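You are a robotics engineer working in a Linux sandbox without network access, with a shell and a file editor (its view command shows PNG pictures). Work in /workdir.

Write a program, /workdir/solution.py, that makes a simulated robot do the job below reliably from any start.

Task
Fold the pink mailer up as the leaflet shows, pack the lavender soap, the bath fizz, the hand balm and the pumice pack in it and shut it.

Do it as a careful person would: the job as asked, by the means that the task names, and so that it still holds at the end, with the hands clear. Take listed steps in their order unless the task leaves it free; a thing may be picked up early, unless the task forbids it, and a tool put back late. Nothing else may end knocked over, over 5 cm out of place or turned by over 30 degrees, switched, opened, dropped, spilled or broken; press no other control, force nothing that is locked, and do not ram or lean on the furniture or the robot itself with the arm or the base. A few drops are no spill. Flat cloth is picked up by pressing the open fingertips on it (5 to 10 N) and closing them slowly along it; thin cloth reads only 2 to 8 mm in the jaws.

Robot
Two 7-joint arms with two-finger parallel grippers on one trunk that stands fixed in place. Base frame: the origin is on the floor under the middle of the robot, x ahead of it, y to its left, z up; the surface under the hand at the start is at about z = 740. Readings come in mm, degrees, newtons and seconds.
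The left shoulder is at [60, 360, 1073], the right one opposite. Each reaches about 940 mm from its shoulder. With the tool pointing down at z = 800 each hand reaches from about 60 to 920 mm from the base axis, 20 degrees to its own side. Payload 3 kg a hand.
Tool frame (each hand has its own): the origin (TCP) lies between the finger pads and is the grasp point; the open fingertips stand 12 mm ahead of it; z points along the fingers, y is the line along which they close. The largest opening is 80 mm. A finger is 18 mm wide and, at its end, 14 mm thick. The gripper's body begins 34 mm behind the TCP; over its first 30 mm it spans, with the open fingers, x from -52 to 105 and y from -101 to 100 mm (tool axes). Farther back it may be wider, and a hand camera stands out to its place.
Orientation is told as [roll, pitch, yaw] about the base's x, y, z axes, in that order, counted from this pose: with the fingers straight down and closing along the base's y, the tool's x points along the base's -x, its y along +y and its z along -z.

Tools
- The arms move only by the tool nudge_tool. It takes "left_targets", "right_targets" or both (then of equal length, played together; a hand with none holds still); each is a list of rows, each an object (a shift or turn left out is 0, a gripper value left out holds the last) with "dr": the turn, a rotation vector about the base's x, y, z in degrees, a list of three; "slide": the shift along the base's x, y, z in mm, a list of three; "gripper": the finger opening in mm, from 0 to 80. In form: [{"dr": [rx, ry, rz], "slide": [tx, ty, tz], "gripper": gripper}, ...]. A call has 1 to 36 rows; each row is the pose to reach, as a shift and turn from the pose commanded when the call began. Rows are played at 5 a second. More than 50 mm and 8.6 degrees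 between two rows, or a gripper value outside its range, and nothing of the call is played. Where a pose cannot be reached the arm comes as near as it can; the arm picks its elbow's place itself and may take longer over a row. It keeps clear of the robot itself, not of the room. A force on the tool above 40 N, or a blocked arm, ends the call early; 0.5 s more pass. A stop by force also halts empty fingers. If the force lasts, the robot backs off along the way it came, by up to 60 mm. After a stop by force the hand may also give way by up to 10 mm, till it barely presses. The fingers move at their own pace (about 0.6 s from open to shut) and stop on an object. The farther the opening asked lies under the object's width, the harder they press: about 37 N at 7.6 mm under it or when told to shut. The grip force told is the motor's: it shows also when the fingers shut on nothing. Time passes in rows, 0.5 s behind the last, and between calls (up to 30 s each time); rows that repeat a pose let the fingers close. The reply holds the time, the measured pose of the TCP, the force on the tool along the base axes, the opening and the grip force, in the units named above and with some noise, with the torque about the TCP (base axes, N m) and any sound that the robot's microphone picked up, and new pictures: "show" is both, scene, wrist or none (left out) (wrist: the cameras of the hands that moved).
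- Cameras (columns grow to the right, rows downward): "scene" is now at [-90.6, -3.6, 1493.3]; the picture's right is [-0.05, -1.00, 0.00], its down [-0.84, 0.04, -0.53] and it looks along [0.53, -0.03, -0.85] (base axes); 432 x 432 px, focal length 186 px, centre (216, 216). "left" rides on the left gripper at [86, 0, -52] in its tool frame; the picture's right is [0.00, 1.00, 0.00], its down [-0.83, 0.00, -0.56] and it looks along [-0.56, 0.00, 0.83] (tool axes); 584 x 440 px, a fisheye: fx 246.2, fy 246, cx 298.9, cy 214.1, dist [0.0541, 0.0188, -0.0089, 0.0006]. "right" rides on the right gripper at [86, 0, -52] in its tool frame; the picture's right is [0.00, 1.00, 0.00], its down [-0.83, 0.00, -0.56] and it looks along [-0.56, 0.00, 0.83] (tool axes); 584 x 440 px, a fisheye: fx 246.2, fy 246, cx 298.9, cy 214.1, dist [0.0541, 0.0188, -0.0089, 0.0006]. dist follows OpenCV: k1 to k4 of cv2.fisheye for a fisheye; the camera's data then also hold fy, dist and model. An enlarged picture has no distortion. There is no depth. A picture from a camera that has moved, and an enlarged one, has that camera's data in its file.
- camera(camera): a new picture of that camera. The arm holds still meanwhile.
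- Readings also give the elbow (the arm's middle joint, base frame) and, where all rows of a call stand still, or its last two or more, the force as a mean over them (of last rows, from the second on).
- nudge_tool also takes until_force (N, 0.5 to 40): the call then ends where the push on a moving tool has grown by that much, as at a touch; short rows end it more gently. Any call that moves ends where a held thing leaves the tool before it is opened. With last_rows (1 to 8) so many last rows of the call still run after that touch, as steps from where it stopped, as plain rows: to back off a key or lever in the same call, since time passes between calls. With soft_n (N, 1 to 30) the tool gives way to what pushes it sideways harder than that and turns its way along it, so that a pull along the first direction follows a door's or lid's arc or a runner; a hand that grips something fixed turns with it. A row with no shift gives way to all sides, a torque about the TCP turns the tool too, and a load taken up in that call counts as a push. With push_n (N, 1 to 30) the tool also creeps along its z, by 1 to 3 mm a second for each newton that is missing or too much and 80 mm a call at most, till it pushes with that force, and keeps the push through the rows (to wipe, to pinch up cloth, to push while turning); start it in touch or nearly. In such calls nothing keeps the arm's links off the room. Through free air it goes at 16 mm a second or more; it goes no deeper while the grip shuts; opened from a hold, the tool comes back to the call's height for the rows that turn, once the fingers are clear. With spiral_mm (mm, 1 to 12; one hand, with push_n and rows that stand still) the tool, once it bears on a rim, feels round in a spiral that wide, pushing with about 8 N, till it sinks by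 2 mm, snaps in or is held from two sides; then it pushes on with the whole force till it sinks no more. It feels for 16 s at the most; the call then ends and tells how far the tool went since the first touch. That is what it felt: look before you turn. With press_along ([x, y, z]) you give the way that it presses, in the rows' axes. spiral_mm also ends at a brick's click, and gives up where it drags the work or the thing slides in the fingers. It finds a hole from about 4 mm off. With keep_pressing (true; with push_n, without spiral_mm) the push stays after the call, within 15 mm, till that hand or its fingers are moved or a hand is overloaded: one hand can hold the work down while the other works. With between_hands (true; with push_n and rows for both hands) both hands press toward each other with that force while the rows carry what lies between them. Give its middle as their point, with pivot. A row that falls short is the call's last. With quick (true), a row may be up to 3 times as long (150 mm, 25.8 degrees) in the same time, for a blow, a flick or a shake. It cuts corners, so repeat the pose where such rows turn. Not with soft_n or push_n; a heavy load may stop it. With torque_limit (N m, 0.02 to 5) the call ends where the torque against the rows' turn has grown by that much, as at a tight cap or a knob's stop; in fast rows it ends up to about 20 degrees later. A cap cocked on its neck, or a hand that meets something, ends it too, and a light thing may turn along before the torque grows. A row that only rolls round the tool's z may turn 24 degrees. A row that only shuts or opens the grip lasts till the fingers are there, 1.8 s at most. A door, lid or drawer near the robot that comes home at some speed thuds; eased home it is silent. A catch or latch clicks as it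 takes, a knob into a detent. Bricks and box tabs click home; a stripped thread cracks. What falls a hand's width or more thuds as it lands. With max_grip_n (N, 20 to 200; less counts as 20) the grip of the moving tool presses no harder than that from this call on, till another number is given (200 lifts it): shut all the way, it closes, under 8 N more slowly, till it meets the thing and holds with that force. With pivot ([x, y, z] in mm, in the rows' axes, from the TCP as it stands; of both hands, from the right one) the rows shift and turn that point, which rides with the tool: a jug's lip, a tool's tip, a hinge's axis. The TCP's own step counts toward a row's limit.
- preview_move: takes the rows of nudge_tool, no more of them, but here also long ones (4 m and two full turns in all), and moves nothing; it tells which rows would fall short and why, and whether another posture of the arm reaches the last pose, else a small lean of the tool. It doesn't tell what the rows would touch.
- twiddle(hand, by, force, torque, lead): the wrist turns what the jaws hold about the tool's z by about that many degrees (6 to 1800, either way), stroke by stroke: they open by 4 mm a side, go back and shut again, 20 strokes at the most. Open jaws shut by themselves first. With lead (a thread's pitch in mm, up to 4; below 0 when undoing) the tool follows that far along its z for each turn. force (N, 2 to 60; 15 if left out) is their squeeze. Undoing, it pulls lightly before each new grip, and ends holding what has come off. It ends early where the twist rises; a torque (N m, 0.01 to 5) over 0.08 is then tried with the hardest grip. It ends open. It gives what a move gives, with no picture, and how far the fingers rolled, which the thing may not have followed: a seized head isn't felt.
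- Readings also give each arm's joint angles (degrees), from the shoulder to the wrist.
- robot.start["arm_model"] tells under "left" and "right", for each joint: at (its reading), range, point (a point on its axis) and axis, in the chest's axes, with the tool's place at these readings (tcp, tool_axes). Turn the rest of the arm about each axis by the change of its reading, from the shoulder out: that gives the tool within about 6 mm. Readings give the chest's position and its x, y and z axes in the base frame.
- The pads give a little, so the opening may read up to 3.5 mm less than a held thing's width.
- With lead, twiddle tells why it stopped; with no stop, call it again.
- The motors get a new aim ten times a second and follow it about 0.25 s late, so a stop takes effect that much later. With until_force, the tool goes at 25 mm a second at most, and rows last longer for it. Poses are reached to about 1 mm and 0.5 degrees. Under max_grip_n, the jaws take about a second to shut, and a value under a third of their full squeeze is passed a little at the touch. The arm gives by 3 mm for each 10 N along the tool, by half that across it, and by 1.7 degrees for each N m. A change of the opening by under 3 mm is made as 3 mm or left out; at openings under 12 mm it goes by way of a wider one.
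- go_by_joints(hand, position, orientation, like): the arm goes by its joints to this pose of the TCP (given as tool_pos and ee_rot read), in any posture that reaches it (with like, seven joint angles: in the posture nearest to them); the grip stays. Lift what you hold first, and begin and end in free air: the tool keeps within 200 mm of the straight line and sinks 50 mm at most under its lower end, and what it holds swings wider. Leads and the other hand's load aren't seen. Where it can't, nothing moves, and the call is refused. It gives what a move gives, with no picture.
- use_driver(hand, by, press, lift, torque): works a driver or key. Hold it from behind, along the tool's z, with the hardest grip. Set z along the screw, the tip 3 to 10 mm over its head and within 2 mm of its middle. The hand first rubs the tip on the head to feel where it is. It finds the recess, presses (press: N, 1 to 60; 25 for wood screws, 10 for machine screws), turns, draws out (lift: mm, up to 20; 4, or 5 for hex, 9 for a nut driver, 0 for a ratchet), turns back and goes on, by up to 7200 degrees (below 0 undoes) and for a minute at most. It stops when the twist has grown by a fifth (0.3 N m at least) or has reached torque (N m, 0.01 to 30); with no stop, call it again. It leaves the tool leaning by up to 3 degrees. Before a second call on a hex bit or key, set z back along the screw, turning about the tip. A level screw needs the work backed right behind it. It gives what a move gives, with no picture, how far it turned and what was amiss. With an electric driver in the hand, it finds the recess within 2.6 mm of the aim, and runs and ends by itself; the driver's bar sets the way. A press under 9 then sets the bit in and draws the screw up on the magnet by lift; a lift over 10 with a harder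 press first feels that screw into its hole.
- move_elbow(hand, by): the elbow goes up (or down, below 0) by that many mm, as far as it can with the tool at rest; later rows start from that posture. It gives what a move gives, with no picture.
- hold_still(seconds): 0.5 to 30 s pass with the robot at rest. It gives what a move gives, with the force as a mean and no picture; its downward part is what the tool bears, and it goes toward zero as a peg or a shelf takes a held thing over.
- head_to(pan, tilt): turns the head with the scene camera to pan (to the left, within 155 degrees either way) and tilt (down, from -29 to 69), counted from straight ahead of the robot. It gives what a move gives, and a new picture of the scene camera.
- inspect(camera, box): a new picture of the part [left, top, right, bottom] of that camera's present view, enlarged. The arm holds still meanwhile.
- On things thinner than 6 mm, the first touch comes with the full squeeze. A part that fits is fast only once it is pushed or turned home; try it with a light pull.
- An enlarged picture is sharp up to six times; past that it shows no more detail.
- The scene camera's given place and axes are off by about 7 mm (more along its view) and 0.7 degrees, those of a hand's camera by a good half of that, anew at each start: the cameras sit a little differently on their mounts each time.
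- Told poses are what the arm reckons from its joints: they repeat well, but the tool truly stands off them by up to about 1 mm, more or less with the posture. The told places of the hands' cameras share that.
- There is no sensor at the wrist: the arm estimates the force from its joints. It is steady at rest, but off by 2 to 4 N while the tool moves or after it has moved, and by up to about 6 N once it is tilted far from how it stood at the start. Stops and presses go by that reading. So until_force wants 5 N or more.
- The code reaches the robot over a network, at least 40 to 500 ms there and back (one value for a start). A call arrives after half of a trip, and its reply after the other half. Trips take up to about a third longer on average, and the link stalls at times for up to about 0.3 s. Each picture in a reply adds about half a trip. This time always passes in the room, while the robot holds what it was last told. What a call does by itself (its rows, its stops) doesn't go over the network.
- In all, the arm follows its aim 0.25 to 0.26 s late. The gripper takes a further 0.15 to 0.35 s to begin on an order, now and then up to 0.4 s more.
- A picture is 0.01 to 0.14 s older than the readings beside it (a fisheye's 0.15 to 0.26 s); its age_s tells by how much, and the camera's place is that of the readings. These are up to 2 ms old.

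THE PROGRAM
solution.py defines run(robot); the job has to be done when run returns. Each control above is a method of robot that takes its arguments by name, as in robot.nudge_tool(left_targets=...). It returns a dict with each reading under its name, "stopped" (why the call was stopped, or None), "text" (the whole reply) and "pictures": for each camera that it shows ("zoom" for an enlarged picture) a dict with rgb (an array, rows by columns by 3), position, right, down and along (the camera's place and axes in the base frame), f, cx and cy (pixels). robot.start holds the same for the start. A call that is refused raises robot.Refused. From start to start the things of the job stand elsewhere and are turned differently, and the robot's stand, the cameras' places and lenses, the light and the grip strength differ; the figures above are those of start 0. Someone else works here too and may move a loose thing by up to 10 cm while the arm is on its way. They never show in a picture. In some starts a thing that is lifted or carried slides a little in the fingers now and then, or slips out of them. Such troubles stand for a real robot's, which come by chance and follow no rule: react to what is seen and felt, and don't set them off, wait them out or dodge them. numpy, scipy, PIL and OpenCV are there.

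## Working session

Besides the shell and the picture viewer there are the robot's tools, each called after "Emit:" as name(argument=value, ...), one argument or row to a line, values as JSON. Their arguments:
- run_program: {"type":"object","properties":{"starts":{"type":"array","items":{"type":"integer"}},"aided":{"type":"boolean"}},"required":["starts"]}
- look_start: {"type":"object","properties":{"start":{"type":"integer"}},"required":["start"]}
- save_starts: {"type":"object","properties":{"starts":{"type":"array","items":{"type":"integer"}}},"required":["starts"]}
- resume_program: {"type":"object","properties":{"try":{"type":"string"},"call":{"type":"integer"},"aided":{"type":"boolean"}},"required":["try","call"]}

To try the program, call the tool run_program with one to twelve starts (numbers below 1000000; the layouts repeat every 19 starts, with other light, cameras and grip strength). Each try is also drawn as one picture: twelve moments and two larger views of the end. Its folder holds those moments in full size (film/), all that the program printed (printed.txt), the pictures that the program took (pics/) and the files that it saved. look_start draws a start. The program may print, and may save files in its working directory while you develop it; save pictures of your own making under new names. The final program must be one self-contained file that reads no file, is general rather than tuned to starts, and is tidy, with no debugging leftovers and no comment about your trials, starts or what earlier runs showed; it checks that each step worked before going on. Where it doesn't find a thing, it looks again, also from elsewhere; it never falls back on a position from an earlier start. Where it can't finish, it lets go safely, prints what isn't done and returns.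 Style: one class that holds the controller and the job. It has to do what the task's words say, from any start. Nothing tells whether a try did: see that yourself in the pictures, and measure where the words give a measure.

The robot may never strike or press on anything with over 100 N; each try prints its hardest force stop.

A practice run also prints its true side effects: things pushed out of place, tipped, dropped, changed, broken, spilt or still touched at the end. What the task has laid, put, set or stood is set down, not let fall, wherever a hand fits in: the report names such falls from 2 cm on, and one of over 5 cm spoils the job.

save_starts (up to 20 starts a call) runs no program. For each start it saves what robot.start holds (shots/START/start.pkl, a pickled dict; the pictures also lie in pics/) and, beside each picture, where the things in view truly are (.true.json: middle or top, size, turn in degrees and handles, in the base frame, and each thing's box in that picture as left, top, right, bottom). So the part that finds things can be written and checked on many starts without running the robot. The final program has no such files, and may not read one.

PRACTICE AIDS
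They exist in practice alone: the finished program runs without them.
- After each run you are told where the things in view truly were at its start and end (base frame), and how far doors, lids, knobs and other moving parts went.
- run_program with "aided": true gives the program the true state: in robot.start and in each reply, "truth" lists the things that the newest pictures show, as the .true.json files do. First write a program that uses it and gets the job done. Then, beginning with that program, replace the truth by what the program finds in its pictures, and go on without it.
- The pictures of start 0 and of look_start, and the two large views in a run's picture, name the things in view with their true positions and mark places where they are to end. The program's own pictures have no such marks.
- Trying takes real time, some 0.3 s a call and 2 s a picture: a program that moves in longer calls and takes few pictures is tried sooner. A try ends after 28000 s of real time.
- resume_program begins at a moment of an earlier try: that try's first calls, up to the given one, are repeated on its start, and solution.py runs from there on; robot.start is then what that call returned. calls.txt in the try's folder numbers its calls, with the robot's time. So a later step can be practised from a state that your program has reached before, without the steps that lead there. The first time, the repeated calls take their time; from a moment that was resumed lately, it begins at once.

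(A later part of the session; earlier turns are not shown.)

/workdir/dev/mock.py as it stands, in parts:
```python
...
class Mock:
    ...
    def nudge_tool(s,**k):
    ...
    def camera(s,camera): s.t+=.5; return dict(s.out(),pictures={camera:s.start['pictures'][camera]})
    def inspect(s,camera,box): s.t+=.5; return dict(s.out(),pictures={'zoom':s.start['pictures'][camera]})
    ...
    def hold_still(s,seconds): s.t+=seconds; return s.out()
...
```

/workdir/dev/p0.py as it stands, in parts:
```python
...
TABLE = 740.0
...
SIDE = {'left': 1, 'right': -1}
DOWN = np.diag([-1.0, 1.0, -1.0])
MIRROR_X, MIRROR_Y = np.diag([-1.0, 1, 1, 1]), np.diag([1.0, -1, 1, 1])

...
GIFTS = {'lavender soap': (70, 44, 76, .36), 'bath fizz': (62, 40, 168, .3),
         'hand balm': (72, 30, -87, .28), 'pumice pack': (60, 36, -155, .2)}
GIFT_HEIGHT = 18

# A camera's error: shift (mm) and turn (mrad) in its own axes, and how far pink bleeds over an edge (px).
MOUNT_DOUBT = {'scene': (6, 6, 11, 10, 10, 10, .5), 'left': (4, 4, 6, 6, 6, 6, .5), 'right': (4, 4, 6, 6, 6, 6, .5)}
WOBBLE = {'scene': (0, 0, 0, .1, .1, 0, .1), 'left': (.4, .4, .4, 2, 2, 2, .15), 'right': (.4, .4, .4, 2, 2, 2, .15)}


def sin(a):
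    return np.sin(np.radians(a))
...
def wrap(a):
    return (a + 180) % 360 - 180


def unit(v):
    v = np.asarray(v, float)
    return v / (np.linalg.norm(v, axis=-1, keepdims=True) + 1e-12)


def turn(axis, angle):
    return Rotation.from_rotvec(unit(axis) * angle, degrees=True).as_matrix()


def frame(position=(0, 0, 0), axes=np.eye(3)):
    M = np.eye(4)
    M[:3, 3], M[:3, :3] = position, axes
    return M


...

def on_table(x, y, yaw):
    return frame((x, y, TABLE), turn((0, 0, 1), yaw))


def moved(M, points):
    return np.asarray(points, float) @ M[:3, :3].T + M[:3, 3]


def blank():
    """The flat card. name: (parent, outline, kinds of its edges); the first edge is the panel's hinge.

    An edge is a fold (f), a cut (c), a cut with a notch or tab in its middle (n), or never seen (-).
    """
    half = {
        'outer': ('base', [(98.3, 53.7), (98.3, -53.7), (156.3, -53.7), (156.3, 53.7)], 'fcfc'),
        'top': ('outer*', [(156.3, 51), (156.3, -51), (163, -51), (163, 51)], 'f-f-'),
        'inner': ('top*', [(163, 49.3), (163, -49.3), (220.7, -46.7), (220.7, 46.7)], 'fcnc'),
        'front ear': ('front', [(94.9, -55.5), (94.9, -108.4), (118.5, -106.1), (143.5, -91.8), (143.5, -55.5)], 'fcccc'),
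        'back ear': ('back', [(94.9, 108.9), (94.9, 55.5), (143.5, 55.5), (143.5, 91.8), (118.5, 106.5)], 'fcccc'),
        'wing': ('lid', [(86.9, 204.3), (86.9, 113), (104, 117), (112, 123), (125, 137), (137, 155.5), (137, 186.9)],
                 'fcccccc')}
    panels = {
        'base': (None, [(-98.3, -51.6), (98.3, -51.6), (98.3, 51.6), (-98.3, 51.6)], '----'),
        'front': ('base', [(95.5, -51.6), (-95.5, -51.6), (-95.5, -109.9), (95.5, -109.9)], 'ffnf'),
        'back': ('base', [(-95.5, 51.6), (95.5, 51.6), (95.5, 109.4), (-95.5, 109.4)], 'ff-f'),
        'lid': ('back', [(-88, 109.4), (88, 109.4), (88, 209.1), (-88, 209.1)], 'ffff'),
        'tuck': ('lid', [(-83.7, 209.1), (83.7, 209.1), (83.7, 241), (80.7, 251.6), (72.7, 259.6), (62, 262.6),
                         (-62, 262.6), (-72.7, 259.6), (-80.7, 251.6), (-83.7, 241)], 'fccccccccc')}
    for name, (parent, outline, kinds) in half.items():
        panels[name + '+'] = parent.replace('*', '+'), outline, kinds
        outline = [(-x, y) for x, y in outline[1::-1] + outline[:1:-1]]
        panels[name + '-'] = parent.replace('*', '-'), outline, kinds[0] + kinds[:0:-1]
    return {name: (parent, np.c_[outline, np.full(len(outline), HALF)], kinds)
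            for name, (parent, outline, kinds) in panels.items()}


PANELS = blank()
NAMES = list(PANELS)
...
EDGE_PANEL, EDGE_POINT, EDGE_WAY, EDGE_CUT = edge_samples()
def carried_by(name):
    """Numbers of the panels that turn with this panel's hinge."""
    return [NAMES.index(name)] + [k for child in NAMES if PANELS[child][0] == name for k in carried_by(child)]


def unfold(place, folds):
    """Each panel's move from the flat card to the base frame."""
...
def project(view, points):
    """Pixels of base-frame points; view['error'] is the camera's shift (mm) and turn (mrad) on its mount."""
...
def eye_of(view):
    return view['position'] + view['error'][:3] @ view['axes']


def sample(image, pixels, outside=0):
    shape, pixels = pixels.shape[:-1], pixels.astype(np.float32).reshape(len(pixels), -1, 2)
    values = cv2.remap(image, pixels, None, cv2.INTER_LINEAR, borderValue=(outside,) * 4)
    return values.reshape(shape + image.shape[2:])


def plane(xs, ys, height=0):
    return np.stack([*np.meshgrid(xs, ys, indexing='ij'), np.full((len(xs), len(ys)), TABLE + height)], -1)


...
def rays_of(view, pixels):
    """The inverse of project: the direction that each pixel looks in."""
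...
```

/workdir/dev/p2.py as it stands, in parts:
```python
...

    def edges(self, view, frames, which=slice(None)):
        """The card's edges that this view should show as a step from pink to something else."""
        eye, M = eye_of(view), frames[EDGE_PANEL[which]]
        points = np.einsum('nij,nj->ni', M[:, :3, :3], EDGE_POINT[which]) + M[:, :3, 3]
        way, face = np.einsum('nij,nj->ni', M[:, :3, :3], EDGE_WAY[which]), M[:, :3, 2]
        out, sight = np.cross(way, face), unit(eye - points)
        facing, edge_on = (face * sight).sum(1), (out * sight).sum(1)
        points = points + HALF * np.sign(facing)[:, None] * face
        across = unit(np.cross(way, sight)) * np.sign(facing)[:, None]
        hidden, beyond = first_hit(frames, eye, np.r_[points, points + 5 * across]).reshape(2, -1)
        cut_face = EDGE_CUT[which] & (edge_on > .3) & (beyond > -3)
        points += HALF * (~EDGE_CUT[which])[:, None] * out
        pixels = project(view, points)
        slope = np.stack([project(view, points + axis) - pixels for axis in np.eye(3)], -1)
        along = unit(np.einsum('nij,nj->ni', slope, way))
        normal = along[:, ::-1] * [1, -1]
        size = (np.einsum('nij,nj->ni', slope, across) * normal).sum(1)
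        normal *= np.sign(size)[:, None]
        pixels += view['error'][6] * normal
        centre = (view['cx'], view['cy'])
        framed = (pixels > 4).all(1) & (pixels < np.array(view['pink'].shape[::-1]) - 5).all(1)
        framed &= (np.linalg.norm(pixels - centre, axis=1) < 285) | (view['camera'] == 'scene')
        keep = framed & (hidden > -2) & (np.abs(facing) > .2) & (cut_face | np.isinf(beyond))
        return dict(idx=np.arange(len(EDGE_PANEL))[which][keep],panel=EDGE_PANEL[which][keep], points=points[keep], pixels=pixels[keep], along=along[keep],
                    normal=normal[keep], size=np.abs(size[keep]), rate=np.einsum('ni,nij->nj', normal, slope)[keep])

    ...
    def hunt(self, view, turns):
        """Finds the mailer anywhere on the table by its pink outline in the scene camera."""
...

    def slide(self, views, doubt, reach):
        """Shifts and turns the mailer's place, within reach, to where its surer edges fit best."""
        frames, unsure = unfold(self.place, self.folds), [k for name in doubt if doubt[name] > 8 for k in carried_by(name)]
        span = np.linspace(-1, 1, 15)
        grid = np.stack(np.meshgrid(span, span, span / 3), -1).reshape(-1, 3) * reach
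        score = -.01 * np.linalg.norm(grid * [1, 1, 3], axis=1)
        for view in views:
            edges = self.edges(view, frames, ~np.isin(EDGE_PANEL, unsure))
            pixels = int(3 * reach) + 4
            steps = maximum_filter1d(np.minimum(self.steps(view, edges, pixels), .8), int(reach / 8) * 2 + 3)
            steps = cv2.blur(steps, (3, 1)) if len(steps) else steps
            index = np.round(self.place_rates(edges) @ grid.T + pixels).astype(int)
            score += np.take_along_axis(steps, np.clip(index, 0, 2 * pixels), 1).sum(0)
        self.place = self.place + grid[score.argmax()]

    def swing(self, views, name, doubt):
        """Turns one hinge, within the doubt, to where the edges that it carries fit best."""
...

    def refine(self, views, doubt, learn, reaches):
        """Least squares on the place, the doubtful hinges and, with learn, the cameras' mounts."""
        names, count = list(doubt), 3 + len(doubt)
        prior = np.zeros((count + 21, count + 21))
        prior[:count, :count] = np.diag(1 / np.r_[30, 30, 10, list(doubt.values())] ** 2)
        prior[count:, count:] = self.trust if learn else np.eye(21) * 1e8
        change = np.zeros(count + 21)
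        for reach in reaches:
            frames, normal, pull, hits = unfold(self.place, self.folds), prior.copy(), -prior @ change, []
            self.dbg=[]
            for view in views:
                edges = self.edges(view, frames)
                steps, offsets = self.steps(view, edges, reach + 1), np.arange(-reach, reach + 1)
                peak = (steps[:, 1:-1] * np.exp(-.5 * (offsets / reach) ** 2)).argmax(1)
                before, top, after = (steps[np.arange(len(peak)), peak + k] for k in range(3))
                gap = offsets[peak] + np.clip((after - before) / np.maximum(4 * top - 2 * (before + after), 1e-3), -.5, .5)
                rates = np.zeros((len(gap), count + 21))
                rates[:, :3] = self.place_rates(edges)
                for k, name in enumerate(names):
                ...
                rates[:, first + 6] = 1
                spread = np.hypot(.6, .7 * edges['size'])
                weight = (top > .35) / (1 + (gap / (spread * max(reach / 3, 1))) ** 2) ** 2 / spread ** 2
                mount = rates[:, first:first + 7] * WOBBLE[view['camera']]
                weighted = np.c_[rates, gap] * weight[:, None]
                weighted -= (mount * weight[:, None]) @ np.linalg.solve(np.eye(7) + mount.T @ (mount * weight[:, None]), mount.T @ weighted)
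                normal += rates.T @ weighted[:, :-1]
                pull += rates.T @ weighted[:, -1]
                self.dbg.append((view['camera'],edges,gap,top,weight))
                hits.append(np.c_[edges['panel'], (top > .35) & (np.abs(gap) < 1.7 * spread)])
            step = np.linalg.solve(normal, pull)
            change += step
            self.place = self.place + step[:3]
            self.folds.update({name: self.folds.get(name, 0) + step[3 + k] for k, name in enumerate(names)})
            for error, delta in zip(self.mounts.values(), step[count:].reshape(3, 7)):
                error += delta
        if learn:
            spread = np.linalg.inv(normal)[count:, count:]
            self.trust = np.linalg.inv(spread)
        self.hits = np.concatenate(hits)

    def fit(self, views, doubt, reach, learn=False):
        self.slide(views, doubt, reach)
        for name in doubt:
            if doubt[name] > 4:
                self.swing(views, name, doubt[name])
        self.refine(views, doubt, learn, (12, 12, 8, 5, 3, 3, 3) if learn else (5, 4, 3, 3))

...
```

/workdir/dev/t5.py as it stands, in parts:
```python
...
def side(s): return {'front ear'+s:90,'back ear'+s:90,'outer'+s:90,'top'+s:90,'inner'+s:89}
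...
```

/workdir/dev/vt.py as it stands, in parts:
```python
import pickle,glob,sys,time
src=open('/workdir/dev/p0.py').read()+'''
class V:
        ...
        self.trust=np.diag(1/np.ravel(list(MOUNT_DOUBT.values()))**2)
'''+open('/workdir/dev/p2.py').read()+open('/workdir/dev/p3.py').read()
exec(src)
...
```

View /workdir/pics/a.png

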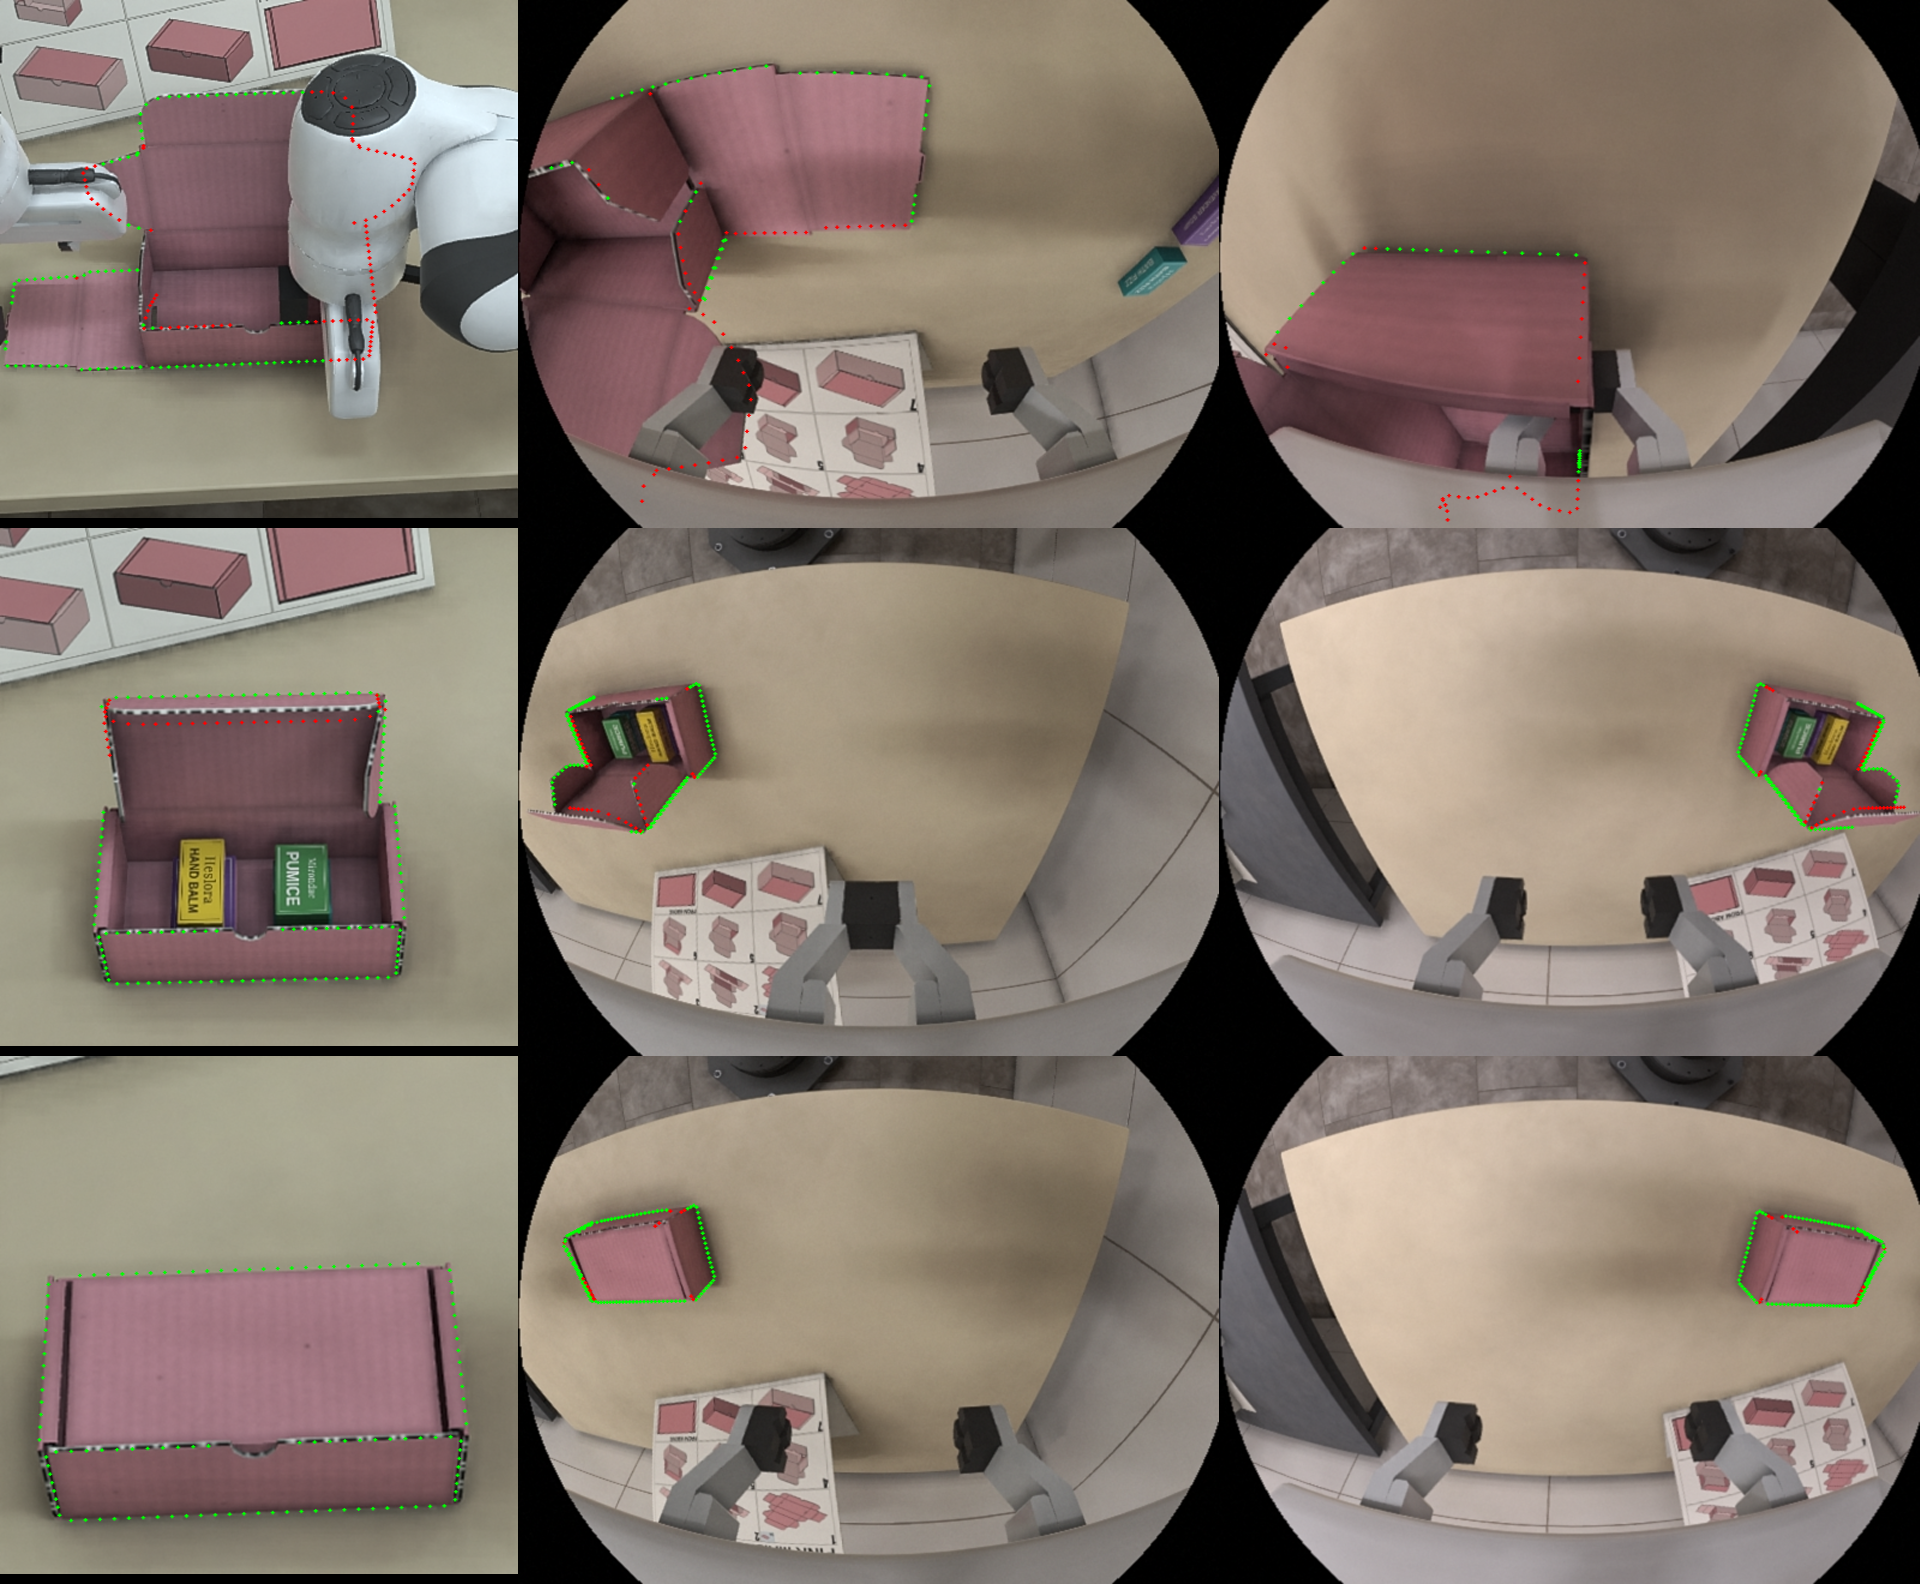

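```bash
cd /workdir; mkdir -p src; python3 - <<'E'
p0=open('dev/p0.py').read()
p0=p0.replace('''DOWN = np.diag([-1.0, 1.0, -1.0])
''','''X_AXIS, Y_AXIS, UP = np.eye(3)
DOWN = np.diag([-1.0, 1.0, -1.0])
''')
p0=p0.replace('''GIFT_HEIGHT = 18
''','''GIFT_HEIGHT = 18
# name: X of its place in the box, and its layer
SLOTS = {'lavender soap': (-34, 0), 'bath fizz': (34, 0), 'hand balm': (-34, 1), 'pumice pack': (34, 1)}

# x, y (to the hand's own side), height and inward turn of the places to look from; the first is home.
LOOKOUTS = [(430, 330, 280, 0), (430, 330, 260, 90), (500, 470, 260, 0), (400, 200, 300, 0)]
HOME_POSTURE = [5, -25, 0, 148, 0, 57, 5]
''')
p0=p0.replace('''def on_table(x, y, yaw):
    return frame((x, y, TABLE), turn((0, 0, 1), yaw))
''','''def on_table(x, y, yaw):
    return frame((x, y, TABLE), turn(UP, yaw))
''')
p0=p0.replace('''def blank():''','''def upright(x, y, height, yaw=0):
    """The tool pointing down, its fingertips this high over the table."""
    return frame((x, y, TABLE + height + 12), turn(UP, yaw) @ DOWN)


def pointing(target, way=-UP, camera=-Y_AXIS, spot=(0, 0, 12)):
    """The tool with a spot of its own at the target, its fingers along the way, its camera to that side."""
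    z = unit(way)
    x = unit(camera - z * (z @ camera))
    axes = np.c_[x, np.cross(z, x), z]
    return frame(target - axes @ spot, axes)


def blend(start, end, hand, count):
    """Poses from start to end, with the wrist turning the way that keeps it within its range."""
    ends, middle = [], -85 * SIDE[hand]
    for M in (start, end):
        axis = np.cross(-UP, M[:3, 2])
        lean = unit(axis) * np.arctan2(np.linalg.norm(axis), -M[2, 2])
        level = Rotation.from_rotvec(-lean).as_matrix() @ M[:3, :3] @ DOWN
        ends.append([*M[:3, 3], *lean, middle + wrap(np.degrees(np.arctan2(level[1, 0], level[0, 0])) - middle)])
    return [frame(v[:3], Rotation.from_rotvec(v[3:6]).as_matrix() @ turn(UP, v[6]) @ DOWN)
            for v in np.linspace(*ends, count + 1)[1:]]


def difference(start, end):
    """The shift and the turn (a rotation vector) from one pose to another."""
    return end[:3, 3] - start[:3, 3], Rotation.from_matrix(end[:3, :3] @ start[:3, :3].T).as_rotvec(degrees=True)


def rows_needed(start, end, hand, step):
    poses = [start] + blend(start, end, hand, 8)
    shift, angle = np.max([np.linalg.norm(difference(a, b), axis=1) for a, b in zip(poses, poses[1:])], 0)
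    return int(np.ceil(max(8 * shift / step, angle, 1) - 1e-6))


def need(condition, trouble):
    if not condition:
        raise RuntimeError(trouble)


def blank():''')
open('src/a_head.py','w').write(p0)
E
cat > src/b_move.py <<'E'


class MailerPacker:
    def __init__(self, robot):
        self.robot, self.reply, self.clicks = robot, robot.start, 0
        self.aim = {hand: self.pose(hand) for hand in SIDE}
        self.mounts = {camera: np.zeros(7) for camera in MOUNT_DOUBT}
        self.trust = np.diag(1 / np.ravel(list(MOUNT_DOUBT.values())) ** 2)
        self.beige, self.gifts = {}, {}
        self.place, self.folds, self.doubt = np.zeros(3), {}, {}
        self.mirror(1)

    # Moving

    def pose(self, hand):
        rotation = Rotation.from_euler('xyz', self.reply[hand + '_ee_rot'], degrees=True)
        return frame(self.reply[hand + '_tool_pos'], rotation.as_matrix() @ DOWN)

    def play(self, paths, step=45, **options):
        """Moves hands through their poses together; a pose may be paired with a finger opening.

        Returns whether a touch that was asked for ended the move. Any other stop is an error.
        """
        rows = {hand: [(self.aim[hand], None)] for hand in paths}
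        for stations in zip(*paths.values()):
            goals = {hand: goal if isinstance(goal, tuple) else (goal, rows[hand][-1][1])
                     for hand, goal in zip(paths, stations)}
            count = max(rows_needed(rows[hand][-1][0], goal, hand, step) for hand, (goal, _) in goals.items())
            for hand, (goal, opening) in goals.items():
                rows[hand] += [(pose, opening) for pose in blend(rows[hand][-1][0], goal, hand, count)]
        for first in range(1, max(map(len, rows.values())), 36):
            if self.send({hand: rows[hand][first:first + 36] for hand in rows}, options):
                return True
        return False

    def send(self, rows, options):
        targets = {hand + '_targets': [] for hand in rows}
        for hand in rows:
            for pose, opening in rows[hand]:
                slide, dr = np.round(difference(self.aim[hand], pose), 3).tolist()
                targets[hand + '_targets'].append(
                    dict(slide=slide, dr=dr, **({} if opening is None else {'gripper': float(opening)})))
        self.reply = self.robot.nudge_tool(**targets, **options)
        text = self.reply['text']
        self.clicks += text.count('click')
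        if self.reply['stopped'] or 'commanded pose' in text:
            self.aim = {hand: self.pose(hand) for hand in SIDE}
            need('as was asked' in text, self.reply['stopped'] or 'a move ended early')
            return True
        short = [hand for hand in rows if hand + ' hand out of reach' in text]
        self.aim.update({hand: self.pose(hand) if hand in short else rows[hand][-1][0] for hand in rows})
        for hand in short:
            miss = np.linalg.norm(difference(self.aim[hand], rows[hand][-1][0]), axis=1)
            need(miss.max() < 8, f'the {hand} hand could not reach its pose')
        return False

    def mirror(self, sign):
        """Sets which hand holds the mailer from its -X end, and which one works on its +X end."""
        self.sign, self.end = sign, '+' if sign > 0 else '-'
        self.holder, self.worker = list(SIDE)[::sign]

    def mirrored(self, pose):
        return pose if self.sign > 0 else MIRROR_X @ pose @ MIRROR_Y

    def local(self, pose):
        return self.mirrored(np.linalg.inv(on_table(*self.place)) @ pose)

    def together(self, paths, **options):
        """As play, for poses in the mailer's frame."""
        def placed(pose):
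            if isinstance(pose, tuple):
                return placed(pose[0]), pose[1]
            return on_table(*self.place) @ self.mirrored(pose)
        return self.play({hand: [placed(pose) for pose in path] for hand, path in paths.items()}, **options)

    def move(self, hand, *poses, **options):
        return self.together({hand: poses}, **options)

    def rise(self, hand, by, **options):
        return self.play({hand: [frame(by * UP) @ self.aim[hand]]}, **options)

    def grip(self, hand, opening, force=200):
        self.play({hand: [(self.aim[hand], opening)]}, max_grip_n=force)
        return self.reply[hand + '_width']

    def pinch(self, hand, what):
        need(1 < self.grip(hand, 0) < 7, f'the {what} is not between the fingers')

    def tip_height(self, hand):
        return moved(self.pose(hand), (0, 0, 12))[2] - TABLE

    def touch(self, hand):
        """Lowers the hand till it touches, and returns its fingertips' height there."""
        for _ in range(3):
            touched = self.rise(hand, -6 - self.tip_height(hand), step=1.5, until_force=6)
            if self.tip_height(hand) < 9:
                break
        need(touched, 'the table was not felt')
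        return self.tip_height(hand)

    def wait(self, seconds):
        self.reply = self.robot.hold_still(seconds=seconds)

    def stand(self, lookout, hands=SIDE):
        x, y, height, inward = lookout
        self.play({hand: [upright(x, y * SIDE[hand], height, -inward * SIDE[hand])] for hand in hands})

    def home(self, *hands):
        """Brings the hands home, and an elbow that has wandered off back to its usual place."""
        self.stand(LOOKOUTS[0], hands or SIDE)
        for hand in hands or SIDE:
            if abs(self.reply[hand + '_joint angles'][2]) > 30:
                self.reply = self.robot.go_by_joints(hand=hand, position=self.aim[hand][:3, 3].tolist(),
                                                     orientation=[0, 0, 0], like=HOME_POSTURE)

    def let_go(self):
        """Opens the fingers, draws the hands back along them, and takes them up and home."""
        for hand in (self.worker, self.holder):
            for _ in range(2):
                try:
                    if self.tip_height(hand) < 230:
                        self.grip(hand, min(self.reply[hand + '_width'] + 16, 80))
                        self.play({hand: [self.aim[hand] @ frame((0, 0, -55))]}, step=15)
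                        self.play({hand: [frame((0, 25 * SIDE[hand], 240 - self.tip_height(hand))) @ self.aim[hand]]})
                    self.home(hand)
                    break
                except (RuntimeError, self.robot.Refused):
                    continue
E
python3 - <<'E'
s=open('/workdir/dev/p2.py').read()
s=s.replace("idx=np.arange(len(EDGE_PANEL))[which][keep],","").replace("            self.dbg=[]\n","").replace("                self.dbg.append((view['camera'],edges,gap,top,weight))\n","")
s=s.replace('''        framed &= (np.linalg.norm(pixels - centre, axis=1) < 285) | (view['camera'] == 'scene')
''','''        if view['camera'] != 'scene':
            framed &= (np.linalg.norm(pixels - centre, axis=1) < 285) & (pixels[:, 1] < 370)
''')
i=s.index("    def fit(")
s=s[:i]
s=s.replace("def slide(self, views, doubt, reach):","def slide(self, views, reach):")
s=s.replace("""        frames, unsure = unfold(self.place, self.folds), [k for name in doubt if doubt[name] > 8 for k in carried_by(name)]
""","""        frames = unfold(self.place, self.folds)
        unsure = [k for name, doubt in self.doubt.items() if doubt > 8 for k in carried_by(name)]
""")
s=s.replace("def refine(self, views, doubt, learn, reaches):","def refine(self, views, learn):").replace("names, count = list(doubt), 3 + len(doubt)","names, count = list(self.doubt), 3 + len(self.doubt)").replace("list(doubt.values())","list(self.doubt.values())").replace("for reach in reaches:","for reach in (12, 12, 8, 5, 3, 3, 3) if learn else (5, 4, 3, 3):")
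s=s.replace("""            spread = np.linalg.inv(normal)[count:, count:]
            self.trust = np.linalg.inv(spread)
""","""            self.trust = np.linalg.inv(np.linalg.inv(normal)[count:, count:])
""")
s=s.replace('''    def edges(self''','''    def snap(self, camera):
        return self.view(camera, self.robot.camera(camera=camera)['pictures'][camera])

    def zoom(self, points, margin=9):
        """The scene camera's enlarged view of these points."""
        pixels, size = project(self.scene, points), len(self.scene['rgb'])
        half = min(np.ptp(pixels, axis=0).max() / 2 + margin, size / 2)
        centre = np.clip((pixels.min(0) + pixels.max(0)) / 2, half, size - half)
        box = [int(v) for v in (*(centre - half), *(centre + half))]
        return self.view('scene', self.robot.inspect(camera='scene', box=box)['pictures']['zoom'])

    def edges(self''',1)
s+='''    def fit(self, reach, least, learn):
        """Fits the card to fresh pictures. If too few of its edges show, all stays as it was."""
        before = self.place, dict(self.folds), self.trust, np.array(list(self.mounts.values()))
        corners = [moved(M, outline) for M, (_, outline, _) in zip(unfold(self.place, self.folds), PANELS.values())]
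        self.views = [self.zoom(np.concatenate(corners))] + [self.snap(hand) for hand in SIDE]
        self.slide(self.views, reach)
        for name, doubt in self.doubt.items():
            if doubt > 4:
                self.swing(self.views, name, doubt)
        self.refine(self.views, learn)
        if self.seen() > least:
            self.doubt = {name: min(doubt, 6) for name, doubt in self.doubt.items()}
            return True
        self.place, self.folds, self.trust, errors = before
        for error, old in zip(self.mounts.values(), errors):
            error[:] = old
        return False

    def seen(self, *names):
        """The share of these panels' expected edges (of all, with no name) that the last fit found."""
        hits = self.hits[np.isin(self.hits[:, 0], [NAMES.index(name) for name in names or NAMES]), 1]
        return hits.sum() / (len(hits) + 4)

    def expect(self, name, angle, doubt=0):
        """Notes where a hinge should now stand, and by how much the next look may correct that."""
        self.folds[name] = angle
        doubts = {**self.doubt, name: doubt}
        self.doubt = {name: doubts[name] for name in NAMES if doubts.get(name)}

    def look(self, learn=False, turns=range(-100, 101, 4)):
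        """With the hands at home: finds the mailer near where it was, else anywhere, else from elsewhere."""
        if self.place.any() and self.fit(28, .55, learn):
            return
        for lookout in LOOKOUTS:
            self.stand(lookout)
            self.hunt(self.snap('scene'), turns)
            if self.fit(20, .55, learn):
                return self.home()
        raise RuntimeError('the mailer is not to be seen')

    def glance(self, learn=False):
        """With the hands at work, and hiding part of it: corrects the mailer's place a little."""
        need(self.fit(14, .5 if learn else .25, learn), 'the mailer is not where it should be')

    def coloured(self, view, name):
        """Which pixels have this gift's colour."""
        _, _, hue, strength = GIFTS[name]
        along, across = np.moveaxis(view['colour'][..., :2] @ turn(UP, hue)[:2, :2], -1, 0)
        mask = ((along > strength) & (np.abs(across) < .4 * along)).astype(np.uint8)
        return cv2.morphologyEx(cv2.morphologyEx(mask, cv2.MORPH_CLOSE, np.ones((3, 3))), cv2.MORPH_OPEN, np.ones((2, 2)))

    def spot(self, views, name):
        """A gift's x, y and yaw on the table, from the view in which it best has its size; else None."""
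        length, width = GIFTS[name][:2]
        found = []
        for view in views:
            mask, eye = self.coloured(view, name), eye_of(view)
            for blob in sorted(cv2.findContours(mask, cv2.RETR_EXTERNAL, cv2.CHAIN_APPROX_NONE)[0], key=len)[-4:]:
                pixels = blob[:, 0].astype(float)
                rays = rays_of(view, pixels)
                whole = (pixels > 1).all() and (pixels < np.array(mask.shape[::-1]) - 2).all()
                if not whole or len(blob) < 20 or rays[:, 2].max() > -.15:
                    continue
                foot, top = (cv2.convexHull((eye + rays * (z - eye[2]) / rays[:, 2:])[:, :2].astype(np.float32))
                             for z in (TABLE, TABLE + GIFT_HEIGHT))
                area, both = cv2.intersectConvexConvex(foot, top)
                if area > .5 * length * width:
                    (x, y), (a, b), yaw = cv2.minAreaRect(both)
                    found.append((max(abs(max(a, b) - length), abs(min(a, b) - width)), x, y, yaw + 90 * (a < b)))
        return np.array(min(found)[1:]) if found and min(found)[0] < 12 else None

    def find_gifts(self, *names):
        for lookout in LOOKOUTS:
            self.stand(lookout)
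            views = [self.zoom(plane((380, 800), (40 * side, 540 * side)).reshape(-1, 3)) for side in SIDE.values()]
            views += [self.snap(hand) for hand in SIDE]
            for name in set(names) - set(self.gifts):
                found = self.spot(views, name)
                if found is not None:
                    self.gifts[name] = found
            if set(names) <= set(self.gifts):
                return self.home() if lookout != LOOKOUTS[0] else None
        raise RuntimeError(' and '.join(sorted(set(names) - set(self.gifts))) + ' not found')

    def survey(self):
        """Finds the table's near edge and the line on which the leaflet stands."""
        xs, ys = np.arange(150, 1050, 4.), np.arange(-600, 600, 4.)
        red, blue, light = np.moveaxis(sample(self.scene['colour'], project(self.scene, plane(xs, ys)), 9), -1, 0)
        table = (np.hypot(red, blue) < .09) & (light > -.45)
        white = (red < .06) & (blue > .07) & (blue < .35) & (light > -.25)
        self.edge = xs[np.argmax(np.convolve(table[:, 50:-50].mean(1) > .3, np.ones(8), 'valid') == 8)]
        likely, best = np.outer((xs > self.edge + 330) & (xs < self.edge + 680), np.abs(ys) < 250), -np.inf
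        for angle in range(-30, 31, 2):
            M = cv2.getRotationMatrix2D((150, 160), angle, 1)
            paper, wood, there = (cv2.blur(cv2.warpAffine(mask.astype(np.float32), M, mask.shape[::-1]), size)
                                  for mask, size in ((white, (101, 5)), (table, (101, 5)), (likely, (1, 1))))
            score = paper[5:] * (wood[:-5] + .5 - paper[:-5]) * there[5:]
            if score.max() > best:
                best, (row, column) = score.max(), np.unravel_index(score.argmax(), score.shape)
                ends = cv2.invertAffineTransform(M) @ [[column - 54, column + 54], [row + 2.5] * 2, [1, 1]]
                self.leaflet = np.c_[xs[0] + 4 * ends[1], ys[0] + 4 * ends[0]]

    def room(self, points):
        """How far these points stay clear of the leaflet."""
        a, b = self.leaflet
        way, offset = unit(b - a), np.asarray(points)[..., :2] - a
        ahead, along = offset @ (-way[1], way[0]), offset @ way
        aside = np.maximum(-along, along - np.linalg.norm(b - a))
        return np.where((ahead > 0) & (aside > 0), np.hypot(ahead, aside), np.maximum(ahead, aside))
'''
open('/workdir/src/c_see.py','w').write(s)
E
```

```text
(no output)
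```

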